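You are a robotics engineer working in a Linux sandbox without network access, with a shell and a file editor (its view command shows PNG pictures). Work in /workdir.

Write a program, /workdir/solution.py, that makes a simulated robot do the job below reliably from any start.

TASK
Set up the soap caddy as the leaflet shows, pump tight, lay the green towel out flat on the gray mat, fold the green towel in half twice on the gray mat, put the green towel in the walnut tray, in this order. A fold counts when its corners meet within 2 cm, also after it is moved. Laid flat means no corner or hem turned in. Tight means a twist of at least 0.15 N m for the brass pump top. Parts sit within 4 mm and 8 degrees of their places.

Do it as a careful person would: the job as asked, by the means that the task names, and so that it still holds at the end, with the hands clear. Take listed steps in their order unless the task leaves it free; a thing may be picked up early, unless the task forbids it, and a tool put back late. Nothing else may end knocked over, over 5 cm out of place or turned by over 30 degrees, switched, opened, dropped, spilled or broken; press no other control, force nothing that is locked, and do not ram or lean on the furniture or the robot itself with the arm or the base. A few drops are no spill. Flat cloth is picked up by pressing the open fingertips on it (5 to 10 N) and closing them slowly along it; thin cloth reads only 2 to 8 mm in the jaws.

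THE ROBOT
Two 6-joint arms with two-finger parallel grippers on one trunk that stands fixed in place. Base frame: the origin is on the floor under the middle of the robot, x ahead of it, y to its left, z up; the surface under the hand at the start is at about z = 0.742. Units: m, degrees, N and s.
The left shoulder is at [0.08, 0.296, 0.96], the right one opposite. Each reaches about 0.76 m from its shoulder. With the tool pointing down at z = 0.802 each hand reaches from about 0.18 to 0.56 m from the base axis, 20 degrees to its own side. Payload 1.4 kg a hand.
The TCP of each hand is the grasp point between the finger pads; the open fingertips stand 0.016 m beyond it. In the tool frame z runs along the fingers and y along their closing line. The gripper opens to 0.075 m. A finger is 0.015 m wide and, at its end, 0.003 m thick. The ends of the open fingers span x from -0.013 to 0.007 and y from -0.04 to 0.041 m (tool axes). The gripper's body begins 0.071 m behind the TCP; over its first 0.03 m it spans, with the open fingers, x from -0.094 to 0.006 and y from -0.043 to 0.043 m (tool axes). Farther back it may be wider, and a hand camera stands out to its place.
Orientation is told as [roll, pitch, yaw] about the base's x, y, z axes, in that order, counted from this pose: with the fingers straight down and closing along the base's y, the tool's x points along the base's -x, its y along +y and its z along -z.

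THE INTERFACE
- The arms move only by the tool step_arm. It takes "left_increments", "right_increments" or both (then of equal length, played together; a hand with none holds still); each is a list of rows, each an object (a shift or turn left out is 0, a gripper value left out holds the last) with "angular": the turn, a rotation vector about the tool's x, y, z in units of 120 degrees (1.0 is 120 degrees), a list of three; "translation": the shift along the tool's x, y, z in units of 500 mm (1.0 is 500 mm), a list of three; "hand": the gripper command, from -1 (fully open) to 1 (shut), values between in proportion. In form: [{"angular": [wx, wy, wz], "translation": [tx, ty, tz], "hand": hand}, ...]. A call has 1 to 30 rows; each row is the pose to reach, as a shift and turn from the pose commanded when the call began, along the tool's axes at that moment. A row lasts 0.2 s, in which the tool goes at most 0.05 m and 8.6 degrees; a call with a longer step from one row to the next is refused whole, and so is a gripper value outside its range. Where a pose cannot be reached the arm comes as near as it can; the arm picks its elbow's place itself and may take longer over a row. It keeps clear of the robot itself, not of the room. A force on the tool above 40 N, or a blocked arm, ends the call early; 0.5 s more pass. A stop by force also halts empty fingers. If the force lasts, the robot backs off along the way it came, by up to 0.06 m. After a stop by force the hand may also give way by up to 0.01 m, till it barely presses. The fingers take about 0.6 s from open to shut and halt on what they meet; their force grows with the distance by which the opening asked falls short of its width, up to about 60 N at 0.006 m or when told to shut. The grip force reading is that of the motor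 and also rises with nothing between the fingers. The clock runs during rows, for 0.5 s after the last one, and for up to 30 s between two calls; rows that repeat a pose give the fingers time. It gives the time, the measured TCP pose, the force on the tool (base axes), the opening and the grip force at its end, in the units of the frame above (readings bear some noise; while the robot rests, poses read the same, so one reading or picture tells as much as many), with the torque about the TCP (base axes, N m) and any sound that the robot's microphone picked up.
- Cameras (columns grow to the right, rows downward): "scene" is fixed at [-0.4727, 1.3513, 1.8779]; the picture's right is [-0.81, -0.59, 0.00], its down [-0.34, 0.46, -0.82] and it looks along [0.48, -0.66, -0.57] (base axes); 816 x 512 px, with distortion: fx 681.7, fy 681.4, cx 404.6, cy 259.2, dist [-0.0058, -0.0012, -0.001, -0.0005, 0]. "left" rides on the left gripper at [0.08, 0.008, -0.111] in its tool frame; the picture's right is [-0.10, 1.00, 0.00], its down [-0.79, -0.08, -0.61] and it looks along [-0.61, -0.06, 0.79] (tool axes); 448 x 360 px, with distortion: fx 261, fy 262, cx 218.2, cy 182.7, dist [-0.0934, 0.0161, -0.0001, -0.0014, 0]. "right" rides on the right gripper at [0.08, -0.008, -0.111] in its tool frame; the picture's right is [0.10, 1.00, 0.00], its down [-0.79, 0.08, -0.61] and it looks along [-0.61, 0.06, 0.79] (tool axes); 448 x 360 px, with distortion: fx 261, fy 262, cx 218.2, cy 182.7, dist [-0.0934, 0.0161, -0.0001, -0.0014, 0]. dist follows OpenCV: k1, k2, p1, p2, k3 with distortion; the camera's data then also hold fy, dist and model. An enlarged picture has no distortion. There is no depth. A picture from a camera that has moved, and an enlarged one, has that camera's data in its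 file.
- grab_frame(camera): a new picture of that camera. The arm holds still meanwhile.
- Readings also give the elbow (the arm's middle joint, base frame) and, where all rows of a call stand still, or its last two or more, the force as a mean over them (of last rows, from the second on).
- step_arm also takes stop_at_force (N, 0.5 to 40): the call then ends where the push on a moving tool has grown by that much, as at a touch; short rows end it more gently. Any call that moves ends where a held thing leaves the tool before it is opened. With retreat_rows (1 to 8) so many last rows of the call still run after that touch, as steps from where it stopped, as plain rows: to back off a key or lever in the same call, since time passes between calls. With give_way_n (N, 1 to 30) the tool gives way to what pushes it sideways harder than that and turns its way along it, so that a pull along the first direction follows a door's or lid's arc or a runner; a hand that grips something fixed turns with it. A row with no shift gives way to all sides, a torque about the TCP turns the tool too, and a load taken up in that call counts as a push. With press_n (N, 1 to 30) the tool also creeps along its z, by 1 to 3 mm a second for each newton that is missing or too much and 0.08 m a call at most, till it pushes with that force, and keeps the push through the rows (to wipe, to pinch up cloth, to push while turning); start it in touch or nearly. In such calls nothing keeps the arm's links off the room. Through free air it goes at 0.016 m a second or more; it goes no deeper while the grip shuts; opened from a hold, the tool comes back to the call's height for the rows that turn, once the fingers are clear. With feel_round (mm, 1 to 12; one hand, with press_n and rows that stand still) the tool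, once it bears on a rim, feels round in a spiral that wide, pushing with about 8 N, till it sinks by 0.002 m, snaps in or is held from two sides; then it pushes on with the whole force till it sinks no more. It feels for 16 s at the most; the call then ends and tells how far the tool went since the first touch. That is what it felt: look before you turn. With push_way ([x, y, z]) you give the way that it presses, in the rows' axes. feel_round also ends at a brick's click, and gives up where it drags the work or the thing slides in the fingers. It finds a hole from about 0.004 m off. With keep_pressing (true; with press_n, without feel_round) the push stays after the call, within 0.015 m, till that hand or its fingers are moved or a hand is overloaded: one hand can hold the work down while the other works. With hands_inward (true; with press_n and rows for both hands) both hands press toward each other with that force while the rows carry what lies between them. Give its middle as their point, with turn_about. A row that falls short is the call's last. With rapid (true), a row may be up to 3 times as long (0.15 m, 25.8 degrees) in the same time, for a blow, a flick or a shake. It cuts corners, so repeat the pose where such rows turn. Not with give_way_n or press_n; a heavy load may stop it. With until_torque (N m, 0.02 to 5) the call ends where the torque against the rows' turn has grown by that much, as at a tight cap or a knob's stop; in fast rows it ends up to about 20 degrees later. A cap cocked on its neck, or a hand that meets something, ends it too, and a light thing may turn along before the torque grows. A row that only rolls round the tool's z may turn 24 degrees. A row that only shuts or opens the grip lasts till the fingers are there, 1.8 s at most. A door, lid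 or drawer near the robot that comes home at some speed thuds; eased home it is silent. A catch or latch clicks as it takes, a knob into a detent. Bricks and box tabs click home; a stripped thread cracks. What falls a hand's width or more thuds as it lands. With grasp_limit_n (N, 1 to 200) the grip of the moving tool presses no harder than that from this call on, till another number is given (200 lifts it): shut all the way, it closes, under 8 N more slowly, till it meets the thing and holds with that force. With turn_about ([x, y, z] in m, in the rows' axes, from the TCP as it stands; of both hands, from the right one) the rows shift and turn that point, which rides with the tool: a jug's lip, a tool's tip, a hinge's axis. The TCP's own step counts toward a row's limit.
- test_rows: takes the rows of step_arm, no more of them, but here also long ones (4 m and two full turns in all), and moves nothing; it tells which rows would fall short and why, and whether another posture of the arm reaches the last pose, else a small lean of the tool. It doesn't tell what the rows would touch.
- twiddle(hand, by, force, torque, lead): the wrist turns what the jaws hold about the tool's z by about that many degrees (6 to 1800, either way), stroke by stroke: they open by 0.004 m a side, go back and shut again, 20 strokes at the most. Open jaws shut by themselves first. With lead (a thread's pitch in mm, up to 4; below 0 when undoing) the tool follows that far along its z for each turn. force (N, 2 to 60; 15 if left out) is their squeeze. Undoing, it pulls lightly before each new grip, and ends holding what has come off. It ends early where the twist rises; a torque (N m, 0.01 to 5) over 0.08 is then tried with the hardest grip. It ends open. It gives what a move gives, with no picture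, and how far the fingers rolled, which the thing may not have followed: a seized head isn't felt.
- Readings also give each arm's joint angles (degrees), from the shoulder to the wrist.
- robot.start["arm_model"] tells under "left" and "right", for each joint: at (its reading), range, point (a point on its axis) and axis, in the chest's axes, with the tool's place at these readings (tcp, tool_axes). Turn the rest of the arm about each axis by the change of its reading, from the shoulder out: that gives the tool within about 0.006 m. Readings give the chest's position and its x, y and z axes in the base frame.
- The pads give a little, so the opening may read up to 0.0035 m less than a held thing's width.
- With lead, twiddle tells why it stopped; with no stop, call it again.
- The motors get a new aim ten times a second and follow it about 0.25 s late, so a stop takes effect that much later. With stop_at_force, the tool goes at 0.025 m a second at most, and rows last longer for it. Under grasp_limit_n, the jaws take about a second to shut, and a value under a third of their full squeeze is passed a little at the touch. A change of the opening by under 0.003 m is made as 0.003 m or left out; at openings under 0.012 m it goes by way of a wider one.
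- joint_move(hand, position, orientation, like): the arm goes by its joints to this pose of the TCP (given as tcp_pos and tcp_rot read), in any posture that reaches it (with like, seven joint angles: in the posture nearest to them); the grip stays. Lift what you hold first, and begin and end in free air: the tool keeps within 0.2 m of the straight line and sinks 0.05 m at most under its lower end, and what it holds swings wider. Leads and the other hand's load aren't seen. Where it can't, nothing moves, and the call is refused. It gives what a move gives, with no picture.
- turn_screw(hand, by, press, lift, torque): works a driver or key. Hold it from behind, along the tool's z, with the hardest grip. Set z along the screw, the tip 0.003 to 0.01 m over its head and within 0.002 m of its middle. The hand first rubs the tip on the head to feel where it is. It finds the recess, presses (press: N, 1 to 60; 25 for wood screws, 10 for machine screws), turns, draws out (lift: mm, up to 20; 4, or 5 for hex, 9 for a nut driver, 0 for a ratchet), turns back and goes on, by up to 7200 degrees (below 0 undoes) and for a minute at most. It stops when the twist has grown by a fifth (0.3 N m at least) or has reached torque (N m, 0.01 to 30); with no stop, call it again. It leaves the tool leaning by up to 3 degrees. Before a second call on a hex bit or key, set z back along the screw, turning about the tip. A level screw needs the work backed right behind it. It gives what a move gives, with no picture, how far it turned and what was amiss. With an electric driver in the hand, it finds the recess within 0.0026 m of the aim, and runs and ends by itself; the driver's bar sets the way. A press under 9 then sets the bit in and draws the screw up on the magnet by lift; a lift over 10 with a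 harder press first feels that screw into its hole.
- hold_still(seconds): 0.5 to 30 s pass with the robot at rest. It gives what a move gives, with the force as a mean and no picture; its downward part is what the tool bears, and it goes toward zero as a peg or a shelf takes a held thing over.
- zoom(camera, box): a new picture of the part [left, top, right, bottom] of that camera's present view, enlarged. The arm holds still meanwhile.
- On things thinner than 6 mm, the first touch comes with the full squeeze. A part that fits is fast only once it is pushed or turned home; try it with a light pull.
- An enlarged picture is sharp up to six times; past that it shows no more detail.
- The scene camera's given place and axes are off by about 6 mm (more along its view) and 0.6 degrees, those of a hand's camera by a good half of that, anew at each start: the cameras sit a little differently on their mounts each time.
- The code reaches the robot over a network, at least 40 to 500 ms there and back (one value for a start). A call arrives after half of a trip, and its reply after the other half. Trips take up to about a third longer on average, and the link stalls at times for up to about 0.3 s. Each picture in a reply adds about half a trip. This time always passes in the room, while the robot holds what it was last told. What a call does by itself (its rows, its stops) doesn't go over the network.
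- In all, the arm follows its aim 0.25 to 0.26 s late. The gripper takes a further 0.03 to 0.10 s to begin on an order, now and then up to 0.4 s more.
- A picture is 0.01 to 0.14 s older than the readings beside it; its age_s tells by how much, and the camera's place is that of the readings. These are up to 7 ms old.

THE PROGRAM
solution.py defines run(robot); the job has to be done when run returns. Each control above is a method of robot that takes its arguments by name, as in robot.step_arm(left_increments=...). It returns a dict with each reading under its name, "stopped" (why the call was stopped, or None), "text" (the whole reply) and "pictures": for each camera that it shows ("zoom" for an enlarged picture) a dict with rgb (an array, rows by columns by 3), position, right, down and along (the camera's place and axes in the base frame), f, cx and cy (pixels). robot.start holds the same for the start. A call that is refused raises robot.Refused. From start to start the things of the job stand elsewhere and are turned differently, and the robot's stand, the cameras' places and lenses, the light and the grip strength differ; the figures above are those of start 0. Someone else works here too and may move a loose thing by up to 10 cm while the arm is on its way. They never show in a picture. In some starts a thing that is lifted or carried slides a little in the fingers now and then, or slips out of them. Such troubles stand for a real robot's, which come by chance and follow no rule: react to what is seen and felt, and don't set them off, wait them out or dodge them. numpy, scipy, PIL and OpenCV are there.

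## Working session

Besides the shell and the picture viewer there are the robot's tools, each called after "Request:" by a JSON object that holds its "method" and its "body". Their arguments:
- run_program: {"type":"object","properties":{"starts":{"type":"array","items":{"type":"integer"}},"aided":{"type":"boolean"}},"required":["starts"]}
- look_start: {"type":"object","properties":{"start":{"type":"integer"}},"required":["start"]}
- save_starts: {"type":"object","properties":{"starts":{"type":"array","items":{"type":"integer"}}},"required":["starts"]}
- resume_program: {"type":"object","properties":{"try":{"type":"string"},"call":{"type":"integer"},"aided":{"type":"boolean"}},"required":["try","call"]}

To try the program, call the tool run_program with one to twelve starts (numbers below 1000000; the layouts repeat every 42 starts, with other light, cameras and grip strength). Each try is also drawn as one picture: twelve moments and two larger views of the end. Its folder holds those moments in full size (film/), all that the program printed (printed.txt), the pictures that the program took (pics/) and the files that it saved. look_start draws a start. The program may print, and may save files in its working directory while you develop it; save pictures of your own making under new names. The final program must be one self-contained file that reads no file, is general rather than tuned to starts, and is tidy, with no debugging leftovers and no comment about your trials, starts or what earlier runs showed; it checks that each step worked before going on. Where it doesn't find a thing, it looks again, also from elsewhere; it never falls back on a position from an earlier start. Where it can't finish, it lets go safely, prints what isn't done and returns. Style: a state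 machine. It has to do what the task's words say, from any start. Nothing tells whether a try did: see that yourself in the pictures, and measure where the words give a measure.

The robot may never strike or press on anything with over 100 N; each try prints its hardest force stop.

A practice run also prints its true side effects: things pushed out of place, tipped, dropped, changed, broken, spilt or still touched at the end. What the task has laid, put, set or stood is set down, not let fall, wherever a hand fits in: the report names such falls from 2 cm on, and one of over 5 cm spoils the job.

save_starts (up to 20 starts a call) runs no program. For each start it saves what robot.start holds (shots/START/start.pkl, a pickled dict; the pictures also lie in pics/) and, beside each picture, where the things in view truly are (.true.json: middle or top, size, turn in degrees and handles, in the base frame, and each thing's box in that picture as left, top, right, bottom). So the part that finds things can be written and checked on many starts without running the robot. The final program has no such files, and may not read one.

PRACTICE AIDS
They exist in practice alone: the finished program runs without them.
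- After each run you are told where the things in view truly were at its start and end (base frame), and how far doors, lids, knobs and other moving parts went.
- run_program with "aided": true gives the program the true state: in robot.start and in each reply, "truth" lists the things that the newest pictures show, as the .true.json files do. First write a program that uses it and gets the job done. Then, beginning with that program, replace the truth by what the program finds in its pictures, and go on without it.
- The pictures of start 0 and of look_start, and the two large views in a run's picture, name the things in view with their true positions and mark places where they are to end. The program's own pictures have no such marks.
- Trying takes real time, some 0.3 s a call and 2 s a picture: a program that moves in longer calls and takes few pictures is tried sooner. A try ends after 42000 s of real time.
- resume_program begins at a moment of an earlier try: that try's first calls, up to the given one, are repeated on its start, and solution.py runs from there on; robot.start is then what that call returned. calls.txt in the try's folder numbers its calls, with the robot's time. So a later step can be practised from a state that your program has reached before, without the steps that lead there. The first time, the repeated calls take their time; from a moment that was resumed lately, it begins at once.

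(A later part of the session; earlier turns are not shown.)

```bash
cd /workdir/dev; cat src/70_cloth.py; cat t_twice.py; cat t_towel.py; cat t_job.py; cat mk.sh; cat build.py
```

```text
# ---------------------------------------------------------------- seeing and holding cloth

TOWEL_SIZES = np.array([(0.355, 0.255), (0.355, 0.128), (0.18, 0.13)])
NEAT = ((0.958, 0.015, 40), (0.95, 0.012, 40), (0.88, 0.018, 130))
TIP = np.array([0.0, 0.0, FINGERTIP])
AHEAD, LEFT = np.eye(3)[:2]
EMPTY = 0.0008
HOVER = 0.06


def on_mat(place, height=0.0):
    return np.append(place[:2], MAT_TOP + height)


def fingertips(arm):
    return apply(arm.pose(), TIP)


def corner_pinch(corner, yaw=None):
    """The spot, yaws and opening for a pinch at a corner; unless a yaw is given, the jaws close across it."""
    tip, inward = corner
    return on_mat(tip + 0.018 * inward), bearing(inward) + np.array([0, np.pi]) if yaw is None else [yaw], 0.05


def largest_ring(mask):
    rings = cv2.findContours(mask, cv2.RETR_EXTERNAL, cv2.CHAIN_APPROX_NONE)[0]
    return max(rings, key=cv2.contourArea, default=np.zeros((3, 1, 2), np.int32))


def layer_corners(view, place, ways):
    """Where folded cloth has its outermost corner and that of its top layer, along two ways from a place.

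    The top layer is the largest stretch of cloth that no edge crosses.
    """
    steps = np.arange(-0.06, 0.03, 0.0005)
    pixels = view.project(place + steps[:, None] * ways[0] + steps[:, None, None] * ways[1])
    green = sample(view.likeness(GREEN), pixels) > 0.5
    down, right = np.gradient(np.log(sample(view.rgb.mean(-1), pixels) + 4))
    slope = np.hypot(cv2.GaussianBlur(down, (0, 0), 3, sigmaY=0.6), cv2.GaussianBlur(right, (0, 0), 0.6, sigmaY=3))
    plain = green & (slope < 3.5 * np.median(np.append(slope[green], 0)))
    rings = [largest_ring(cv2.morphologyEx(np.uint8(mask), cv2.MORPH_OPEN, disc(6)))[:, 0] for mask in (green, plain)]
    return [steps[ring[ring.sum(1).argmax()]] for ring in rings]


class Patch:
    """The towel as these views show it from above: its outline, and where that runs out of sight.

    The smallest rectangle around it has its length along a direction that points to the left.
    """
    CELL = 0.002

    def __init__(self, views, around, solids, layers=1, reach=0.4):
        self.views, self.solids = views, solids
        green, hidden = True, False
        for height in (0.002 * layers, 0.005 * layers):
            self.chart = Chart(around[:2] - reach, around[:2] + reach, MAT_TOP + height, self.CELL)
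            total, count = self.chart.votes(views, GREEN, solids)
            green, hidden = green & (total > 0.5 * count), hidden | (count == 0)
        green = cv2.morphologyEx(cv2.morphologyEx(np.uint8(green), cv2.MORPH_OPEN, disc(1)), cv2.MORPH_CLOSE, disc(3))
        ring = largest_ring(green)
        self.area = cv2.contourArea(ring) * self.CELL ** 2
        self.outline = self.chart.place(ring[:, 0])
        self.mask = cv2.drawContours(np.zeros_like(green), [ring], 0, 1, -1)
        self.inside = self.chart.points[self.mask > 0]
        self.middle = self.inside.mean(0)
        self.unsure = self.outline[cv2.dilate(np.uint8(hidden), disc(3))[ring[:, 0, 1], ring[:, 0, 0]] > 0]
        box = self.chart.place(cv2.boxPoints(cv2.minAreaRect(ring)))
        sides = sorted(np.diff(box[:3], axis=0), key=norm, reverse=True)
        self.size = norm(np.array(sides))
        self.along = heading(bearing(sides[0]) % np.pi)
        self.across = np.cross(self.along, UP)

    def corner(self, way, near=None, within=0.04):
        """The outline's farthest point that way (near a place, if given), and the direction from it into the cloth."""
        reach = self.outline @ unit(way)
        if near is not None:
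            reach -= 10 * np.maximum(norm((self.outline - near)[:, :2]) - within, 0)
        tip = self.outline[reach > reach.max() - 0.0015]
        tip = tip[norm(tip - self.outline[reach.argmax()]) < 0.015].mean(0)
        inside = self.inside - tip
        return tip, unit(inside[norm(inside) < 0.04].sum(0))

    def sharp_corners(self):
        before, after = (unit(np.roll(self.outline, k, 0) - self.outline) for k in (14, -14))
        sharpness = norm(before + after) * np.sign(np.cross(before, after)[:, 2])
        found = []
        while sharpness.max() > 1:
            best = sharpness.argmax()
            found.append(self.corner(-before[best] - after[best], self.outline[best], 0.01))
            sharpness[norm(self.outline - self.outline[best]) < 0.035] = 0
        return found

    def square_corner(self, end, side):
        """Where a rectangular towel has its corner: at the left or right end (1, -1), far or near (1, -1)."""
        return self.corner(end * self.along + side * self.across)[0]

    def end(self, end):
        """The middle of a rectangular towel's left or right end."""
        return (self.square_corner(end, 1) + self.square_corner(end, -1)) / 2

    def misfit(self, folds):
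        """How far the outline and its corners are off the rectangle of a towel with so many folds."""
        half, axes = TOWEL_SIZES[folds] / 2, np.array([self.along, self.across])
        signs = np.array(list(itertools.product((-1, 1), repeat=2)))
        corners = np.array([self.square_corner(*sign) for sign in signs])
        short = (half - (corners - self.middle) @ axes.T * signs).sum(-1) / np.sqrt(2)
        beyond = (np.abs((self.outline - self.middle) @ axes.T) - half).max(-1)
        return max(short.max(), np.abs(beyond).max())

    def share(self, folds=0):
        """Its area as a share of that of a towel with so many folds."""
        return self.area / TOWEL_SIZES[folds].prod()

    def creases(self, folds):
        """How many cells well within the outline show an edge or a ridge of cloth."""
        counts = []
        for view in self.views:
            light = blur(np.log(sample(view.rgb[..., 1], view.project(self.chart.points)) + 4), 1.0)
            within = cv2.erode(self.mask * view.shows(self.chart.points, self.solids), disc(8 + 2 * folds)) > 0
            counts.append((np.hypot(*np.gradient(light))[within] > 0.045).sum())
        return max(counts)

    def is_neat(self, folds):
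        """Whether it is a towel that lies flat or evenly folded, with no corner or hem turned in."""
        share, misfit, creases = NEAT[folds]
        return self.share(folds) > share and self.misfit(folds) < misfit and self.creases(folds) < creases

    def overhang(self, pose, size):
        """How far the outline passes beyond a rectangle."""
        return (np.abs(apply(inverse(pose), self.outline)[:, :2]) - np.array(size[:2]) / 2).max()

    def hem(self, start, end):
        """From 0 to 1: how plainly an edge of cloth runs all the way from one place to another."""
        across = np.cross(UP, unit(end - start)) * np.linspace(-0.008, 0.008, 17)[:, None]
        strip = np.linspace(start, end, 100)[:, None] + across
        total, count = np.zeros((2, len(strip)))
        for view in self.views:
            light = np.log(sample(view.rgb, view.project(strip)) + 4)
            contrast = norm(np.diff(cv2.GaussianBlur(light, (0, 0), 0.7, sigmaY=3), axis=1)).max(1) / 0.025
            contrast += np.ptp(sample(view.likeness(GREEN), view.project(strip)), axis=1) > 0.8
            seen = view.shows(strip, self.solids).all(1)
            total, count = total + seen * np.minimum(contrast, 1), count + seen
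        return (total / np.maximum(count, 1)).sum() / max((count > 0).sum(), 1)

    def edge(self, side):
        """The left and right corners on the far (1) or near (-1) side of a towel that lies about flat."""
        return [self.corner(end * LEFT + side * AHEAD) for end in (1, -1)]

    def upper_edge(self):
        """The left and right corners of the upper flap's long edge, for a towel folded along its diagonal."""
        edges = []
        for end in (1, -1):
            wedge, inward = self.corner(end * LEFT), -end * LEFT
            starts = [wedge[0] + 0.06 * inward + rise * AHEAD for rise in np.arange(0.025, 0.066, 0.01)]
            ends = [wedge[0] + 0.18 * inward + rise * AHEAD for rise in np.arange(0.09, 0.151, 0.01)]
            plain = max(self.hem(*pair) for pair in itertools.product(starts, ends))
            edges.append(([wedge, self.corner(AHEAD + 0.7 * inward)][::end], plain))
        print(' flaps', [round(e[1], 2) for e in edges])  # DEV
        return ranked(edges)[0][0]


class Hands:
    """Pinches cloth, and leads it along paths of the fingertips with one hand or both.

    The steadier they are, the less the hands tilt or swerve to ease their reach.
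    """

    def __init__(self, body, steadiness=1):
        self.body, self.steadiness = body, steadiness

    def patch(self, views, around, layers=1, reach=0.4):
        tray = self.body.things['tray']
        return Patch(views, around, self.body.solids(tray) + ROBOT_BODY, layers, reach)

    def strain(self, arm, poses, opening, shun_other=True):
        """The cost of each of these hand poses in reach and room."""
        joints = arm.solve(poses)
        cost = shortfall(np.minimum(leeway(joints), joints[..., 2] - 43 * DEG), -DEG, 12 * DEG)
        obstacles = self.body.obstacles(arm)[:None if shun_other else -1]
        some = np.isfinite(cost)
        room = arm.room(joints[some], obstacles, finger_points(opening)[::2] - [0, 0, 0.012])
        cost[some] += shortfall(room, 0.0, 0.012)
        return cost

    def go_to_best(self, arm, poses, costs):
        if not np.isfinite(costs.min()):
            raise Setback(f'the {arm.side} hand lacks the reach or the room')
        self.body.travel(arm, poses[costs.argmin()])

    def approaches(self, arm, spot, yaws, opening, lean=0.0):
        """Hand poses for a pinch at a spot, turned about to one of the yaws, and their costs."""
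        yaw, swerve, tilt = grid(yaws, np.arange(-60, 61, 5) * DEG, np.arange(-30, 51, 5) * DEG)
        poses = hand_pose(spot + opening / 2 * abs(np.sin(lean)) * UP, yaw + swerve, tilt, lean) @ shift(-TIP)
        costs = self.strain(arm, poses, opening) + self.strain(arm, raised(poses, HOVER), opening)
        costs += self.steadiness * (3 * tilt ** 2 + 6 * swerve ** 2)
        return poses, costs + 0.3 * wrap(yaw - arm.outward(spot)) ** 2

    def poise(self, arm, spot, yaws, opening, lean=0.0):
        """Brings the open hand over a spot; gives the pose to pinch in."""
        poses, costs = self.approaches(arm, spot, yaws, opening, lean)
        p = poses[costs.argmin()]; print('poise', arm.side, spot * 1e3, round(costs.min(), 1), np.array([wrap(bearing(p[:3, 1]) - np.pi / 2 - yaws[0], np.pi), np.arcsin(p[2, 0])]) / DEG)  # DEV
        arm.opening = opening
        self.go_to_best(arm, raised(poses, HOVER), costs)
        return poses[costs.argmin()]

    def drift(self, arm, mark, outward, layers=1):
        """How far a mark on the outline lies from where it was taken to be, as the poised hand's camera shows it."""
        patch = self.patch([self.body.picture(arm)], mark, layers, 0.05)
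        offset = on_mat(patch.corner(outward, mark, 0.015)[0]) - on_mat(mark)
        print(' drift', arm.side, offset * 1e3)  # DEV
        if norm(offset) > 0.025:
            raise Setback('the towel has moved')
        return offset

    def poise_at_corner(self, arm, corner, yaw=None):
        pose = self.poise(arm, *corner_pinch(corner, yaw))
        return shift(self.drift(arm, corner[0], -corner[1])) @ pose

    def pinch(self, poses):
        """Comes down to these poses (by arm), presses the fingertips on the cloth and closes them along it."""
        body = self.body
        for height in (0.015, 0.0):
            body.follow({arm: [raised(pose, height)] for arm, pose in poses.items()}, pace=0.01)
        rows = {f'{arm.side}_increments': [as_row(np.eye(4), arm.opening * min(1, k / 8)) for k in range(11, -2, -1)]
                for arm in poses}
        if not body.send(**rows, press_n=5, grasp_limit_n=FULL_SQUEEZE):
            body.set_jaws(poses, 0.0, wait=3)
        for arm in poses:
            arm.opening = 0.0
            print(' pinched', arm.side, arm.width, between(poses[arm], arm.pose())[0] * 1e3)  # DEV
        if min(arm.width for arm in poses) < EMPTY:
            raise Setback('the jaws missed the towel')

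    def course(self, arm, points, yaws, partner):
        """Hand poses along a path of the fingertips: steady, upright and near the yaws, as reach and room allow.

        Where the other hand has a path too, each arm keeps to its side of the middle between the two.
        """
        swerve, tilt = grid(np.arange(-60, 61, 15) * DEG, np.arange(-30, 81, 10) * DEG)
        poses = hand_pose(points[:, None], yaws[:, None] + swerve, tilt) @ shift(-TIP)
        costs = self.strain(arm, poses, 0.005, partner is None) + self.steadiness * (tilt ** 2 + swerve ** 2)
        if partner is not None:
            centres, radii = arm.balls(arm.solve(poses))
            room = arm.way * (centres - (points + partner)[:, None, None] / 2)[..., 1] - radii
            costs += np.clip(1 - room.min(-1) / 0.015, 0, 4) ** 2
        before, total, trail = arm.pose()[None], np.zeros(1), []
        for row, cost in zip(poses, costs):
            steps = total + 8 * cdist(row[:, :3, :3].reshape(-1, 9), before[:, :3, :3].reshape(-1, 9)) ** 2
            before, total = row, steps.min(1) + cost
            trail.append(steps.argmin(1))
        if not np.isfinite(total.min()):
            raise Setback(f'the {arm.side} hand cannot lead the towel there')
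        chosen = [total.argmin()]
        for previous in trail[:0:-1]:
            chosen.append(previous[chosen[-1]])
        print(' course', arm.side, np.array([swerve[chosen[0]], tilt[chosen[0]]]) / DEG, end='')  # DEV
        return poses[np.arange(len(points)), chosen[::-1]]

    def lead(self, ways, yaws=None, pace=0.025):
        """Moves the fingertips through points (equally many, by arm), the hands turning toward the yaws."""
        corners = {arm: np.vstack([fingertips(arm), way]) for arm, way in ways.items()}
        lengths = np.max([norm(np.diff(points, axis=0)) for points in corners.values()], 0)
        moments = np.hstack([np.linspace(k, k + 1, int(length / 0.03) + 2)[1:] for k, length in enumerate(lengths)])
        paths, courses = {arm: resample(points, range(len(points)), moments) for arm, points in corners.items()}, {}
        for arm, path in paths.items():
            turns = hand_yaw(arm) + np.linspace(0, wrap(yaws[arm] - hand_yaw(arm)) if yaws else 0, len(moments))
            courses[arm] = self.course(arm, path, turns, paths.get(self.body.other(arm)))
        for poses in zip(*courses.values()) if len(ways) == 2 else ():
            one, other = (arm.obstacle(arm.solve(pose)) for arm, pose in zip(courses, poses))
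            if gap(one.centres, one.radii, [other]) < 0.005:
                raise Setback('the hands would meet')
        self.carry(courses, pace)
        for arm in ways if len(ways) == 2 else ():
            self.note_pull(arm, courses[arm][-1])

    def carry(self, courses, pace):
        if not self.body.follow(courses, pace=pace) or min(arm.width for arm in courses) < EMPTY:
            raise Setback('the towel slipped or caught on something')

    def note_pull(self, arm, goal):
        """Taut cloth holds a hand back from its goal; the next move must not add that to the command again."""
        away = unit(fingertips(arm) - fingertips(self.body.other(arm)))
        behind = max(between(arm.pose(), goal)[0] @ away, 0.0)
        arm.wind = arm.wind + arm.solve(shift(behind * away) @ arm.pose()) - arm.solve(arm.pose())

    def let_go(self, arms, opening=0.045):
        self.body.set_jaws(arms, opening, wait=3)
        for arm in arms:
            self.body.rise(arm)

    def stand_by(self, arm):
        """Swings the arm out of the other's way, as far as there is room."""
        swings = np.arange(-10, 26, 5)
        poses = np.array([self.body.posture(arm, swing, 0.26, 0.99, 10) for swing in swings])
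        self.go_to_best(arm, poses, self.strain(arm, poses, OPEN) - 0.01 * swings)

    def lookout(self, arm, upward=0.0):
        """A view of the mat from high over the hand's half of it."""
        mat = self.body.things['mat'].pose[:3, 3]
        height, tilt = grid(np.arange(0.28, 0.43, 0.01), np.arange(0, 31, 5) * DEG)
        eyes = mat + np.stack([-0.16 - height * np.tan(tilt + 3 * DEG), 0.15 * arm.way + 0 * tilt, height], -1)
        poses = hand_pose(eyes, 0, tilt + upward) @ shift(-arm.rig.mount()[:3, 3])
        arm.opening = 0.015
        self.go_to_best(arm, poses, self.strain(arm, poses, 0.02) + tilt - 8 * height)
        return self.body.picture(arm)


def main(rec):
    j=Job(rec); j.scout.survey_left(); j.run('find the tray'); j.is_askew=True; j.run(j.LOOK)
def main(rec):
    j=Job(rec); j.scout.survey_left(); j.run('find the tray')
def main(rec):
    Job(rec).run()
cd /workdir/dev; cat x.py $1 > /tmp/t.py; python build.py /tmp/t.py; python -m py_compile ../solution.py
import glob,sys
# build.py [dev_tail.py] : concatenates the modules (and the recorder with a dev entry point)
s=''.join(open(f).read() for f in sorted(glob.glob('/workdir/dev/src/*.py')))
open('/workdir/dev/sol.py','w').write(s)
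if len(sys.argv)>1 and sys.argv[1]!='lib':
    if sys.argv[1]=='final': s=''.join(l for l in s.splitlines(True) if not l.rstrip().endswith('# DEV'))
    else: s+=open('/workdir/dev/rec.py').read()+open(sys.argv[1]).read()
    open('/workdir/solution.py','w').write(s.rstrip()+'\n')
```

```bash
cd /workdir/dev; cat x.py | head -80; cat rec.py | head -80; ls ../runs/059_start97; grep -n "All done" ../runs/059_start97/out.txt; awk '/All done/{f=1} f' ../runs/059_start97/out.txt | cut -c1-220 | head -90
```

```text
def own(rec): return np.array(true_of(rec,'towel')['own_corners'])
def tell(rec,tag=''):
    g=true_of(rec,'towel')
    if g: print('!!',rec.n,tag,str((own(rec)*1e3).astype(int).tolist()).replace(', ',','),g.get('lies_open'),g.get('top_z'))
def scene(rec,at,w=.5,tag=''):
    p=pickle.load(open('/workdir/shots/%d/start.pkl'%(int(os.getcwd().split('start')[-1])%42),'rb'))['pictures']['scene']
    l=apply(inverse(stated_camera(p)),np.array(at,float)); u=np.array([p['cx'],p['cy']])+p['f']*l[:2]/l[2]; h=p['f']*w/l[2]/2
    rec.zoom(camera='scene',box=[int(v) for v in (u[0]-1.24*h,u[1]-h,u[0]+1.24*h,u[1]+h)])
_pinit=Patch.__init__
def _logged_patch(s,views,*a,**k):
    _pinit(s,views,*a,**k)
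    if not os.getcwd().startswith('/workdir/runs'): return
    W=[v.shows(s.chart.points)*1. for v in views]
    im=sum(sample(v.rgb,v.project(s.chart.points))*w[...,None] for v,w in zip(views,W))/np.maximum(sum(W),1)[...,None]
    im=np.clip(im[:,:,::-1]*1.3,0,255).astype(np.uint8).copy()
    for P,c in ((s.outline,(255,255,0)),(s.unsure,(0,0,255))):
        u=np.round(s.chart.cells(P)).astype(int)[::3]; im[u[:,1],u[:,0]]=c
    im=im.transpose(1,0,2)[::-1,::-1]; im=im[100:300,70:330].copy() if len(im)>300 else np.pad(cv2.resize(im,(200,200)),((0,0),(30,30),(0,0))); cv2.putText(im,str(views[-1].n),(2,12),0,.45,(0,255,255),1)
    cv2.imwrite('patch_%04d.png'%views[-1].n,im)
Patch.__init__=_logged_patch
Job.TOWEL_TRIES=18
def note(s,tag,level=0):
    rec=s.body.robot; g=true_of(rec,'towel'); t=''
    if g:
        c=own(rec); t=str(((c-s.centre())*1e3).astype(int).tolist()).replace(' ','')+' %.2f'%g['lies_open']
        if tag.startswith('look f1'): t=str(((c[[0,1]]-c[[3,2]])*np.sign(c[0,2]-c[3,2])*1e3)[np.argsort(-c[:2,1]),:2].round().astype(int).tolist())
        if tag.startswith(('look f2','tray')):
            u=unit((c.mean(0)-g['centre'])*[1,1,0]); sg=np.sign(u[1]); u=heading(bearing(u)+sg*35*DEG); d=(c[np.argsort(c[:,2])]-c.mean(0))*1e3
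            t='out %s far %s spread %.0f'%((d@u).round(),(d@np.cross(u,UP)*sg).round(),cdist(d[:,:2],d[:,:2]).max())
        if tag.startswith('look f0'): print(t); t='%.2f'%g['lies_open']
    print('!!' if level>1 else '--',rec.n,tag,t)
    if level==1: scene(rec,s.centre()+.08*UP,.5)

def peek(s,v,corner,ways,layers,outer,upper):
    print('!!',v.n,'peek %s/%.0f'%((outer*1e3).round(),norm(outer-upper)*1e3))
    pickle.dump((v.n,v.camera,v.focal,v.middle,corner,*ways,own(s.body.robot),layers),open('peek.pkl','ab'))

# ======================================================= development only
import pickle, time, traceback, sys, os
np.set_printoptions(precision=1, suppress=True, linewidth=200)
class Rec:
    """Logs every call; pictures are in pics/ by call number."""
    def __init__(s, robot, first=0):
        s.robot, s.start, s.n, s.truth, s.clock = robot, robot.start, first, {}, 0
        s.f = open('log.pkl', 'wb') if type(robot).__name__ != 'Replay' else None
        s.keep('start', {}, robot.start)
    def keep(s, name, kw, r):
        for t in r.get('truth') or []: s.truth[t['name']] = t
        s.clock = r.get('clock', s.clock)
        if s.f:
            q = dict(r); q['pictures'] = {k: {a: b for a, b in p.items() if a != 'rgb'} for k, p in (r.get('pictures') or {}).items()}
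            pickle.dump((s.n, name, kw, q), s.f); s.f.flush()
            if name == 'zoom':
                with open('ims.pkl', 'ab') as f:
                    pickle.dump((s.n, cv2.imencode('.jpg', np.asarray(r['pictures']['zoom']['rgb'], np.uint8)[:, :, ::-1], [cv2.IMWRITE_JPEG_QUALITY, 96, cv2.IMWRITE_JPEG_SAMPLING_FACTOR, cv2.IMWRITE_JPEG_SAMPLING_FACTOR_444])[1]), f)
    def __getattr__(s, name):
        if name.startswith('__'): raise AttributeError(name)
        if name == 'Refused': return s.robot.Refused
        def call(**kw):
            s.n += 1
            r = getattr(s.robot, name)(**kw)
            s.keep(name, kw, r)
            if name != 'zoom':
                x = [l for l in r['text'].split('\n') if not l.startswith(('left_', 'right_', 'chest', 'clock')) and ' joints allow' not in l]
                if x: print(f'   [{s.n}]', ' | '.join(x)[:230])
            return r
        return call
def true_of(rec, name):
    return next((t for n, t in rec.truth.items() if n.endswith({'pump': 'top'}.get(name, name))), None)
def show_things(body, names=None):
    for t in body.things.values():
        g = true_of(body.robot, t.name)
        if names and t.name not in names: continue
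        if t.pose is None: print(t.name, None, end='; ')
        elif g: print(t.name, (t.centre() - g.get('centre', g.get('top'))) * 1e3, round(wrap(bearing(t.pose[:3, 0]) / DEG - g['yaw'], 90), 1), end='; ')
    print()
_picture = Body.picture
def _logged_picture(s, arm, *a, **k):
    v = _picture(s, arm, *a, **k); v.n = s.robot.n
    if not s.robot.f: s.robot.robot.views[v.n] = v
    return v
Body.picture = _logged_picture
def plain(o):
    if type(o).__name__ in ('Solid',): return ('Solid', o.pose, o.half * 2, o.is_round)
    return o
def checkpoint(body, label, **extra):
    d = dict(things={n: t.pose for n, t in body.things.items()}, wood=body.wood, unseen={k: plain(v) for k, v in body.unseen.items()}, extra=extra, n=body.robot.n,
             arms={a.side: dict(play=a.play, wind=a.wind, slack=a.slack, opening=a.opening, joints=a.joints, width=a.width, grasp=a.grasp, held=a.held and a.held.name, values=a.rig.values, mount=a.rig.stated_mount) for a in (body.left, body.right)})
    if body.robot.f: pickle.dump(d, open(f'cp_{body.robot.n}.pkl', 'wb'))
    print(f'== {label} call {body.robot.n} t={body.robot.clock:.0f} cpu={time.process_time():.0f}')
def restore(body, d):
    for n, p in d['things'].items(): body.things[n].pose = p
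    body.wood = d['wood']; body.unseen = {k: Solid(*v[1:]) for k, v in d['unseen'].items()}
    for a in (body.left, body.right):
        e = d['arms'][a.side]
        for k in ('play', 'wind', 'slack', 'opening', 'joints', 'width', 'grasp'): setattr(a, k, e[k])
        a.held = e['held'] and body.things[e['held']]; a.rig.values = e['values']; a.rig.stated_mount = e['mount']
    return d['extra']
class Tee:
    def __init__(s): s.f, s.out, s.buf = open('out.txt', 'w'), sys.stdout, ''
    def write(s, t):
        s.f.write(t); s.f.flush(); s.buf += t
        *lines, s.buf = s.buf.split('\n')
        for l in lines:
            for key in ('EXC', 'Not done', 'All done'):
                if key in l: s.out.write(l[l.index(key):][:(400 if key in ('EXC', '!!') else 90)] + '\n'); break
    def flush(s): pass
def run(robot):
    rec = Rec(robot); sys.stdout = tee = Tee()
    try: main(rec)
    except Exception as e:
        tb = traceback.extract_tb(e.__traceback__)
        print('EXC', repr(e)[:300], [(f.name, f.lineno) for f in tb[2:]])
    print(); sys.stdout = tee.out
def resumed(rec, path, n=None):
    d = pickle.load(open('/workdir/runs/' + path, 'rb')); rec.n = n or d['n']
calls.txt
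cp_139.pkl
cp_143.pkl
cp_159.pkl
cp_163.pkl
cp_289.pkl
cp_293.pkl
cp_35.pkl
cp_420.pkl
cp_424.pkl
cp_465.pkl
cp_473.pkl
cp_490.pkl
cp_498.pkl
cp_516.pkl
cp_524.pkl
cp_541.pkl
cp_549.pkl
cp_570.pkl
cp_572.pkl
cp_599.pkl
cp_609.pkl
cp_612.pkl
cp_613.pkl
cp_636.pkl
cp_645.pkl
cp_648.pkl
cp_649.pkl
cp_672.pkl
cp_682.pkl
cp_685.pkl
cp_686.pkl
cp_709.pkl
cp_718.pkl
cp_721.pkl
cp_722.pkl
cp_74.pkl
cp_745.pkl
cp_748.pkl
cp_749.pkl
cp_772.pkl
cp_782.pkl
cp_785.pkl
cp_786.pkl
cp_809.pkl
cp_887.pkl
cp_891.pkl
cp_907.pkl
cp_911.pkl
cp_929.pkl
cp_933.pkl
cp_950.pkl
cp_954.pkl
cp_97.pkl
cp_979.pkl
film
film.png
fits.pkl
ims.pkl
log.pkl
out.txt
patch_0078.png
patch_0093.png
patch_0097.png
patch_0100.png
patch_0108.png
patch_0110.png
patch_0124.png
patch_0126.png
patch_0143.png
patch_0145.png
patch_0147.png
patch_0163.png
patch_0166.png
patch_0173.png
patch_0175.png
patch_0189.png
patch_0191.png
patch_0206.png
patch_0208.png
patch_0225.png
patch_0227.png
patch_0241.png
patch_0243.png
patch_0257.png
patch_0259.png
patch_0274.png
patch_0276.png
patch_0293.png
patch_0296.png
patch_0303.png
patch_0305.png
patch_0320.png
patch_0322.png
patch_0338.png
patch_0340.png
patch_0355.png
patch_0357.png
patch_0373.png
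patch_0375.png
patch_0389.png
patch_0391.png
patch_0406.png
patch_0408.png
patch_0424.png
patch_0427.png
patch_0434.png
patch_0436.png
patch_0451.png
patch_0453.png
patch_0469.png
patch_0473.png
patch_0475.png
patch_0477.png
patch_0494.png
patch_0498.png
patch_0500.png
patch_0502.png
patch_0507.png
patch_0508.png
patch_0520.png
patch_0524.png
patch_0527.png
patch_0529.png
patch_0534.png
patch_0545.png
patch_0549.png
patch_0554.png
patch_0556.png
patch_0568.png
patch_0576.png
patch_0580.png
patch_0595.png
patch_0599.png
patch_0609.png
patch_0617.png
patch_0632.png
patch_0636.png
patch_0645.png
patch_0653.png
patch_0668.png
patch_0672.png
patch_0675.png
patch_0682.png
patch_0690.png
patch_0705.png
patch_0709.png
patch_0718.png
patch_0726.png
patch_0741.png
patch_0745.png
patch_0748.png
patch_0753.png
patch_0768.png
patch_0772.png
patch_0782.png
patch_0790.png
patch_0805.png
patch_0809.png
patch_0812.png
patch_0819.png
patch_0821.png
patch_0837.png
patch_0839.png
patch_0855.png
patch_0857.png
patch_0873.png
patch_0875.png
patch_0891.png
patch_0893.png
patch_0895.png
patch_0911.png
patch_0913.png
patch_0915.png
patch_0920.png
patch_0921.png
patch_0933.png
patch_0936.png
patch_0938.png
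patch_0943.png
patch_0954.png
patch_0959.png
patch_0965.png
patch_0977.png
peek.pkl
pics
printed.txt
solution.py
193:All done
331:All done
All done
== look at the towel call 572 t=1206 cpu=90
!! 599 look f2 a0.95 [182. 134.] mis 6 over 245 c0 out [-3. -1.  7. -4.] far [-0. -0. -1.  1.] spread 12
== shake the towel out call 599 t=1238 cpu=99
poise right [ 287.7 -351.5  762. ] 0.0 [ 0. -0.]
 pinched right 0.0146 [ 0.   0.1 -4.8]
 course right [ 0. 60.] course right [ 0. 10.]Setback in "shake the towel out": the towel hangs in a lump
== set down call 609 t=1266 cpu=100
 course right [ 0. 10.]== let go call 612 t=1271 cpu=100
== look at the towel call 613 t=1273 cpu=100
[[-66,-150,16],[-11,-184,2],[-36,-162,3],[-81,-153,3]] 0.20
!! 636 look f0 a0.19 [154. 140.] mis 134 over 102 c23 0.20
== shake the towel out call 636 t=1302 cpu=107
poise right [ 342.1 -219.5  762. ] 0.0 [ 0. -0.]
 pinched right 0.0201 [  0.  -10.9  14.6]
 course right [ 0. 60.] course right [ 0. 10.]Setback in "shake the towel out": the towel hangs in a lump
== set down call 645 t=1329 cpu=107
 course right [ 0. 10.]== let go call 648 t=1334 cpu=107
== look at the towel call 649 t=1336 cpu=107
[[-100,-205,20],[-29,-199,3],[-46,-207,1],[-103,-216,2]] 0.18
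!! 672 look f0 a0.16 [145. 124.] mis 146 over 98 c2 0.18
== shake the towel out call 672 t=1365 cpu=114
tips [ 4.3  1.   4.5  1.3 10.3]
poise right [ 360.4 -139.4  742. ] 0.3 [ 0. -0.]
 drift right [ 0.7 14.   0. ]
 pinched right 0.0056 [ 0.7  0.7 -1.2]
 course right [ 0. 60.] course right [ 0. 10.]Setback in "shake the towel out": the towel hangs in a lump
== set down call 682 t=1394 cpu=115
 course right [ 0. 10.]== let go call 685 t=1399 cpu=115
== look at the towel call 686 t=1400 cpu=115
[[-149,-243,27],[-10,-168,4],[-62,-85,27],[-126,-206,12]] 0.31
!! 709 look f0 a0.29 [241. 144.] mis 114 over 129 c1332 0.31
== shake the towel out call 709 t=1428 cpu=123
poise right [ 320.1 -215.1  762. ] 0.0 [ 0. -0.]
 pinched right 0.0214 [-1.7 -8.  -2.1]
 course right [ 0. 60.] course right [ 0. 10.]Setback in "shake the towel out": the towel hangs in a lump
== set down call 718 t=1453 cpu=123
 course right [ 0. 10.]   [720] right hand out of reach, approached as far as the arm can: row 1 (row 1: the arm can't take that pose from this posture; short by 0.0 m and 5.0 degrees)
== let go call 721 t=1460 cpu=124
== look at the towel call 722 t=1461 cpu=124
[[6,-283,24],[20,-146,4],[-97,-188,3],[-77,-271,35]] 0.21
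!! 745 look f0 a0.19 [162. 155.] mis 143 over 103 c532 0.21
== shake the towel out call 745 t=1490 cpu=131
tips [0.5 7.9 1.3 1.9 3. ]
poise right [ 318.  -159.9  742. ] 0.4 [ 0. -0.]
 drift right [ 1. 26.  0.]
Setback in "shake the towel out": the towel has moved
== set down call 748 t=1499 cpu=131
== let go call 748 t=1499 cpu=131
== look at the towel call 749 t=1501 cpu=131
[[6,-283,24],[20,-147,5],[-115,-138,6],[-85,-259,31]] 0.25
!! 772 look f0 a0.23 [185. 157.] mis 136 over 100 c875 0.25
== shake the towel out call 772 t=1533 cpu=138
poise right [ 355.7 -197.6  762. ] 0.0 [ 0. -0.]
   [777] stopped in row 9 (right hand): the held thing left the tool; the commanded pose is now the measured one
 pinched right 0.0155 [ 6.5 -9.8 23.4]
 course right [ 0. 60.] course right [ 0. 10.]Setback in "shake the towel out": the towel hangs in a lump
== set down call 782 t=1560 cpu=139
 course right [ 0. 10.]== let go call 785 t=1566 cpu=139
== look at the towel call 786 t=1567 cpu=139
[[-85,-276,8],[-69,-210,15],[-68,-266,17],[-38,-317,38]] 0.22
!! 809 look f0 a0.18 [166. 155.] mis 143 over 120 c678 0.22
== shake the towel out call 809 t=1596 cpu=145
tips [0.3 1.4 4.2 5.4 3.5]
poise right [ 284.2 -189.1  742. ] 0.0 [ 0. -0.]
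 drift right [4. 3. 0.]
 pinched right 0.0077 [-2.8  1.6  4.5]
 course right [ 0. 60.] course right [ 0. 10.]poise left [390.2 -31.  742. ] 0.4 [  0. -10.]
 drift left [ 0.  -2.4  0. ]
 pinched left 0.0062 [-1.5 -4.   2.5]
-- 824 trail right 0.217 [[15,-27,18],[-40,-220,46],[-76,-194,18],[18,-17,6]] 0.25
 course left [-30.  20.] course right [ 0. 10.] course left [ 0. 20.] course right [ 0. 10.] span 263 course left [ 0. 20.] course right [ 0. 10.] span 303 course left [ 0. 20.] course right [ 0. 10.] span 322 course lef
 course left [ 0. 20.] course right [ 0. 10.] course left [ 0. 60.] course left [ 0. 10.]poise right [384.7 -49.5 742. ] 0.3 [-0. -0.]
 drift right [-2.  2.  0.]
 pinched right 0.0065 [8.5 3.9 3.9]
-- 842 trail left 0.258 [[-49,197,114],[51,4,2],[-65,-21,3],[-52,208,104]] 0.32
 course left [-15.  10.] course right [45. 10.] course left [ 0. 10.] course right [ 0. 10.] span 302 course left [ 0. 10.] course right [ 0. 10.] span 338 course left [ 0. 10.] course right [ 0. 10.] span 356 course lef
 course left [ 0. 10.] course right [ 0. 10.] course right [ 0. 60.] course right [ 0. 10.]poise left [314.8  34.7 742. ] 0.0 [ 0. -0.]
 drift left [-4.   1.3  0. ]
 pinched left 0.0062 [4.6 1.5 1.2]
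-- 860 trail right 0.279 [[-4,14,3],[-24,-199,15],[-65,-205,35],[-67,47,3]] 0.36
 course left [ 0. 10.] course right [15. 10.] course left [ 0. 10.] course right [ 0. 10.] span 315 course left [ 0. 10.] course right [ 0. 10.] span 347 course left [ 0. 10.] course right [ 0. 10.] span 363 course left 
 course left [ 0. 10.] course right [ 0. 10.] course left [ 0. 60.] course left [ 0. 10.]poise right [ 326.8 -152.3  742. ] 0.2 [ 0. -0.]
 drift right [-5.   6.5  0. ]
 pinched right 0.0074 [ 5.4 -1.2  3.1]
-- 878 trail left 0.349 [[36,109,3],[-25,-141,2],[-46,-126,15],[-39,197,96]] 0.35
 course left [-30.  10.] course right [45.  0.] course left [ 0. 10.] course right [0. 0.] span 384 course left [ 0. 10.] course right [0. 0.] span 411-- 881 stretched 0.411 [[41,87,3],[-19,-207,55],[-35,-130,110],[-38,2
 course left [ 0. 30.] course right [ 0. 20.]-- 882 diagonal 0.385 [[165,68,53],[141,-198,193],[210,-104,130],[129,201,231]] 0.21
 course left [0. 0.] course right [0. 0.]== look at the towel call 887 t=1786 cpu=150
[[63,73,3],[-65,-211,6],[25,-115,14],[-104,196,13]] 0.56
```

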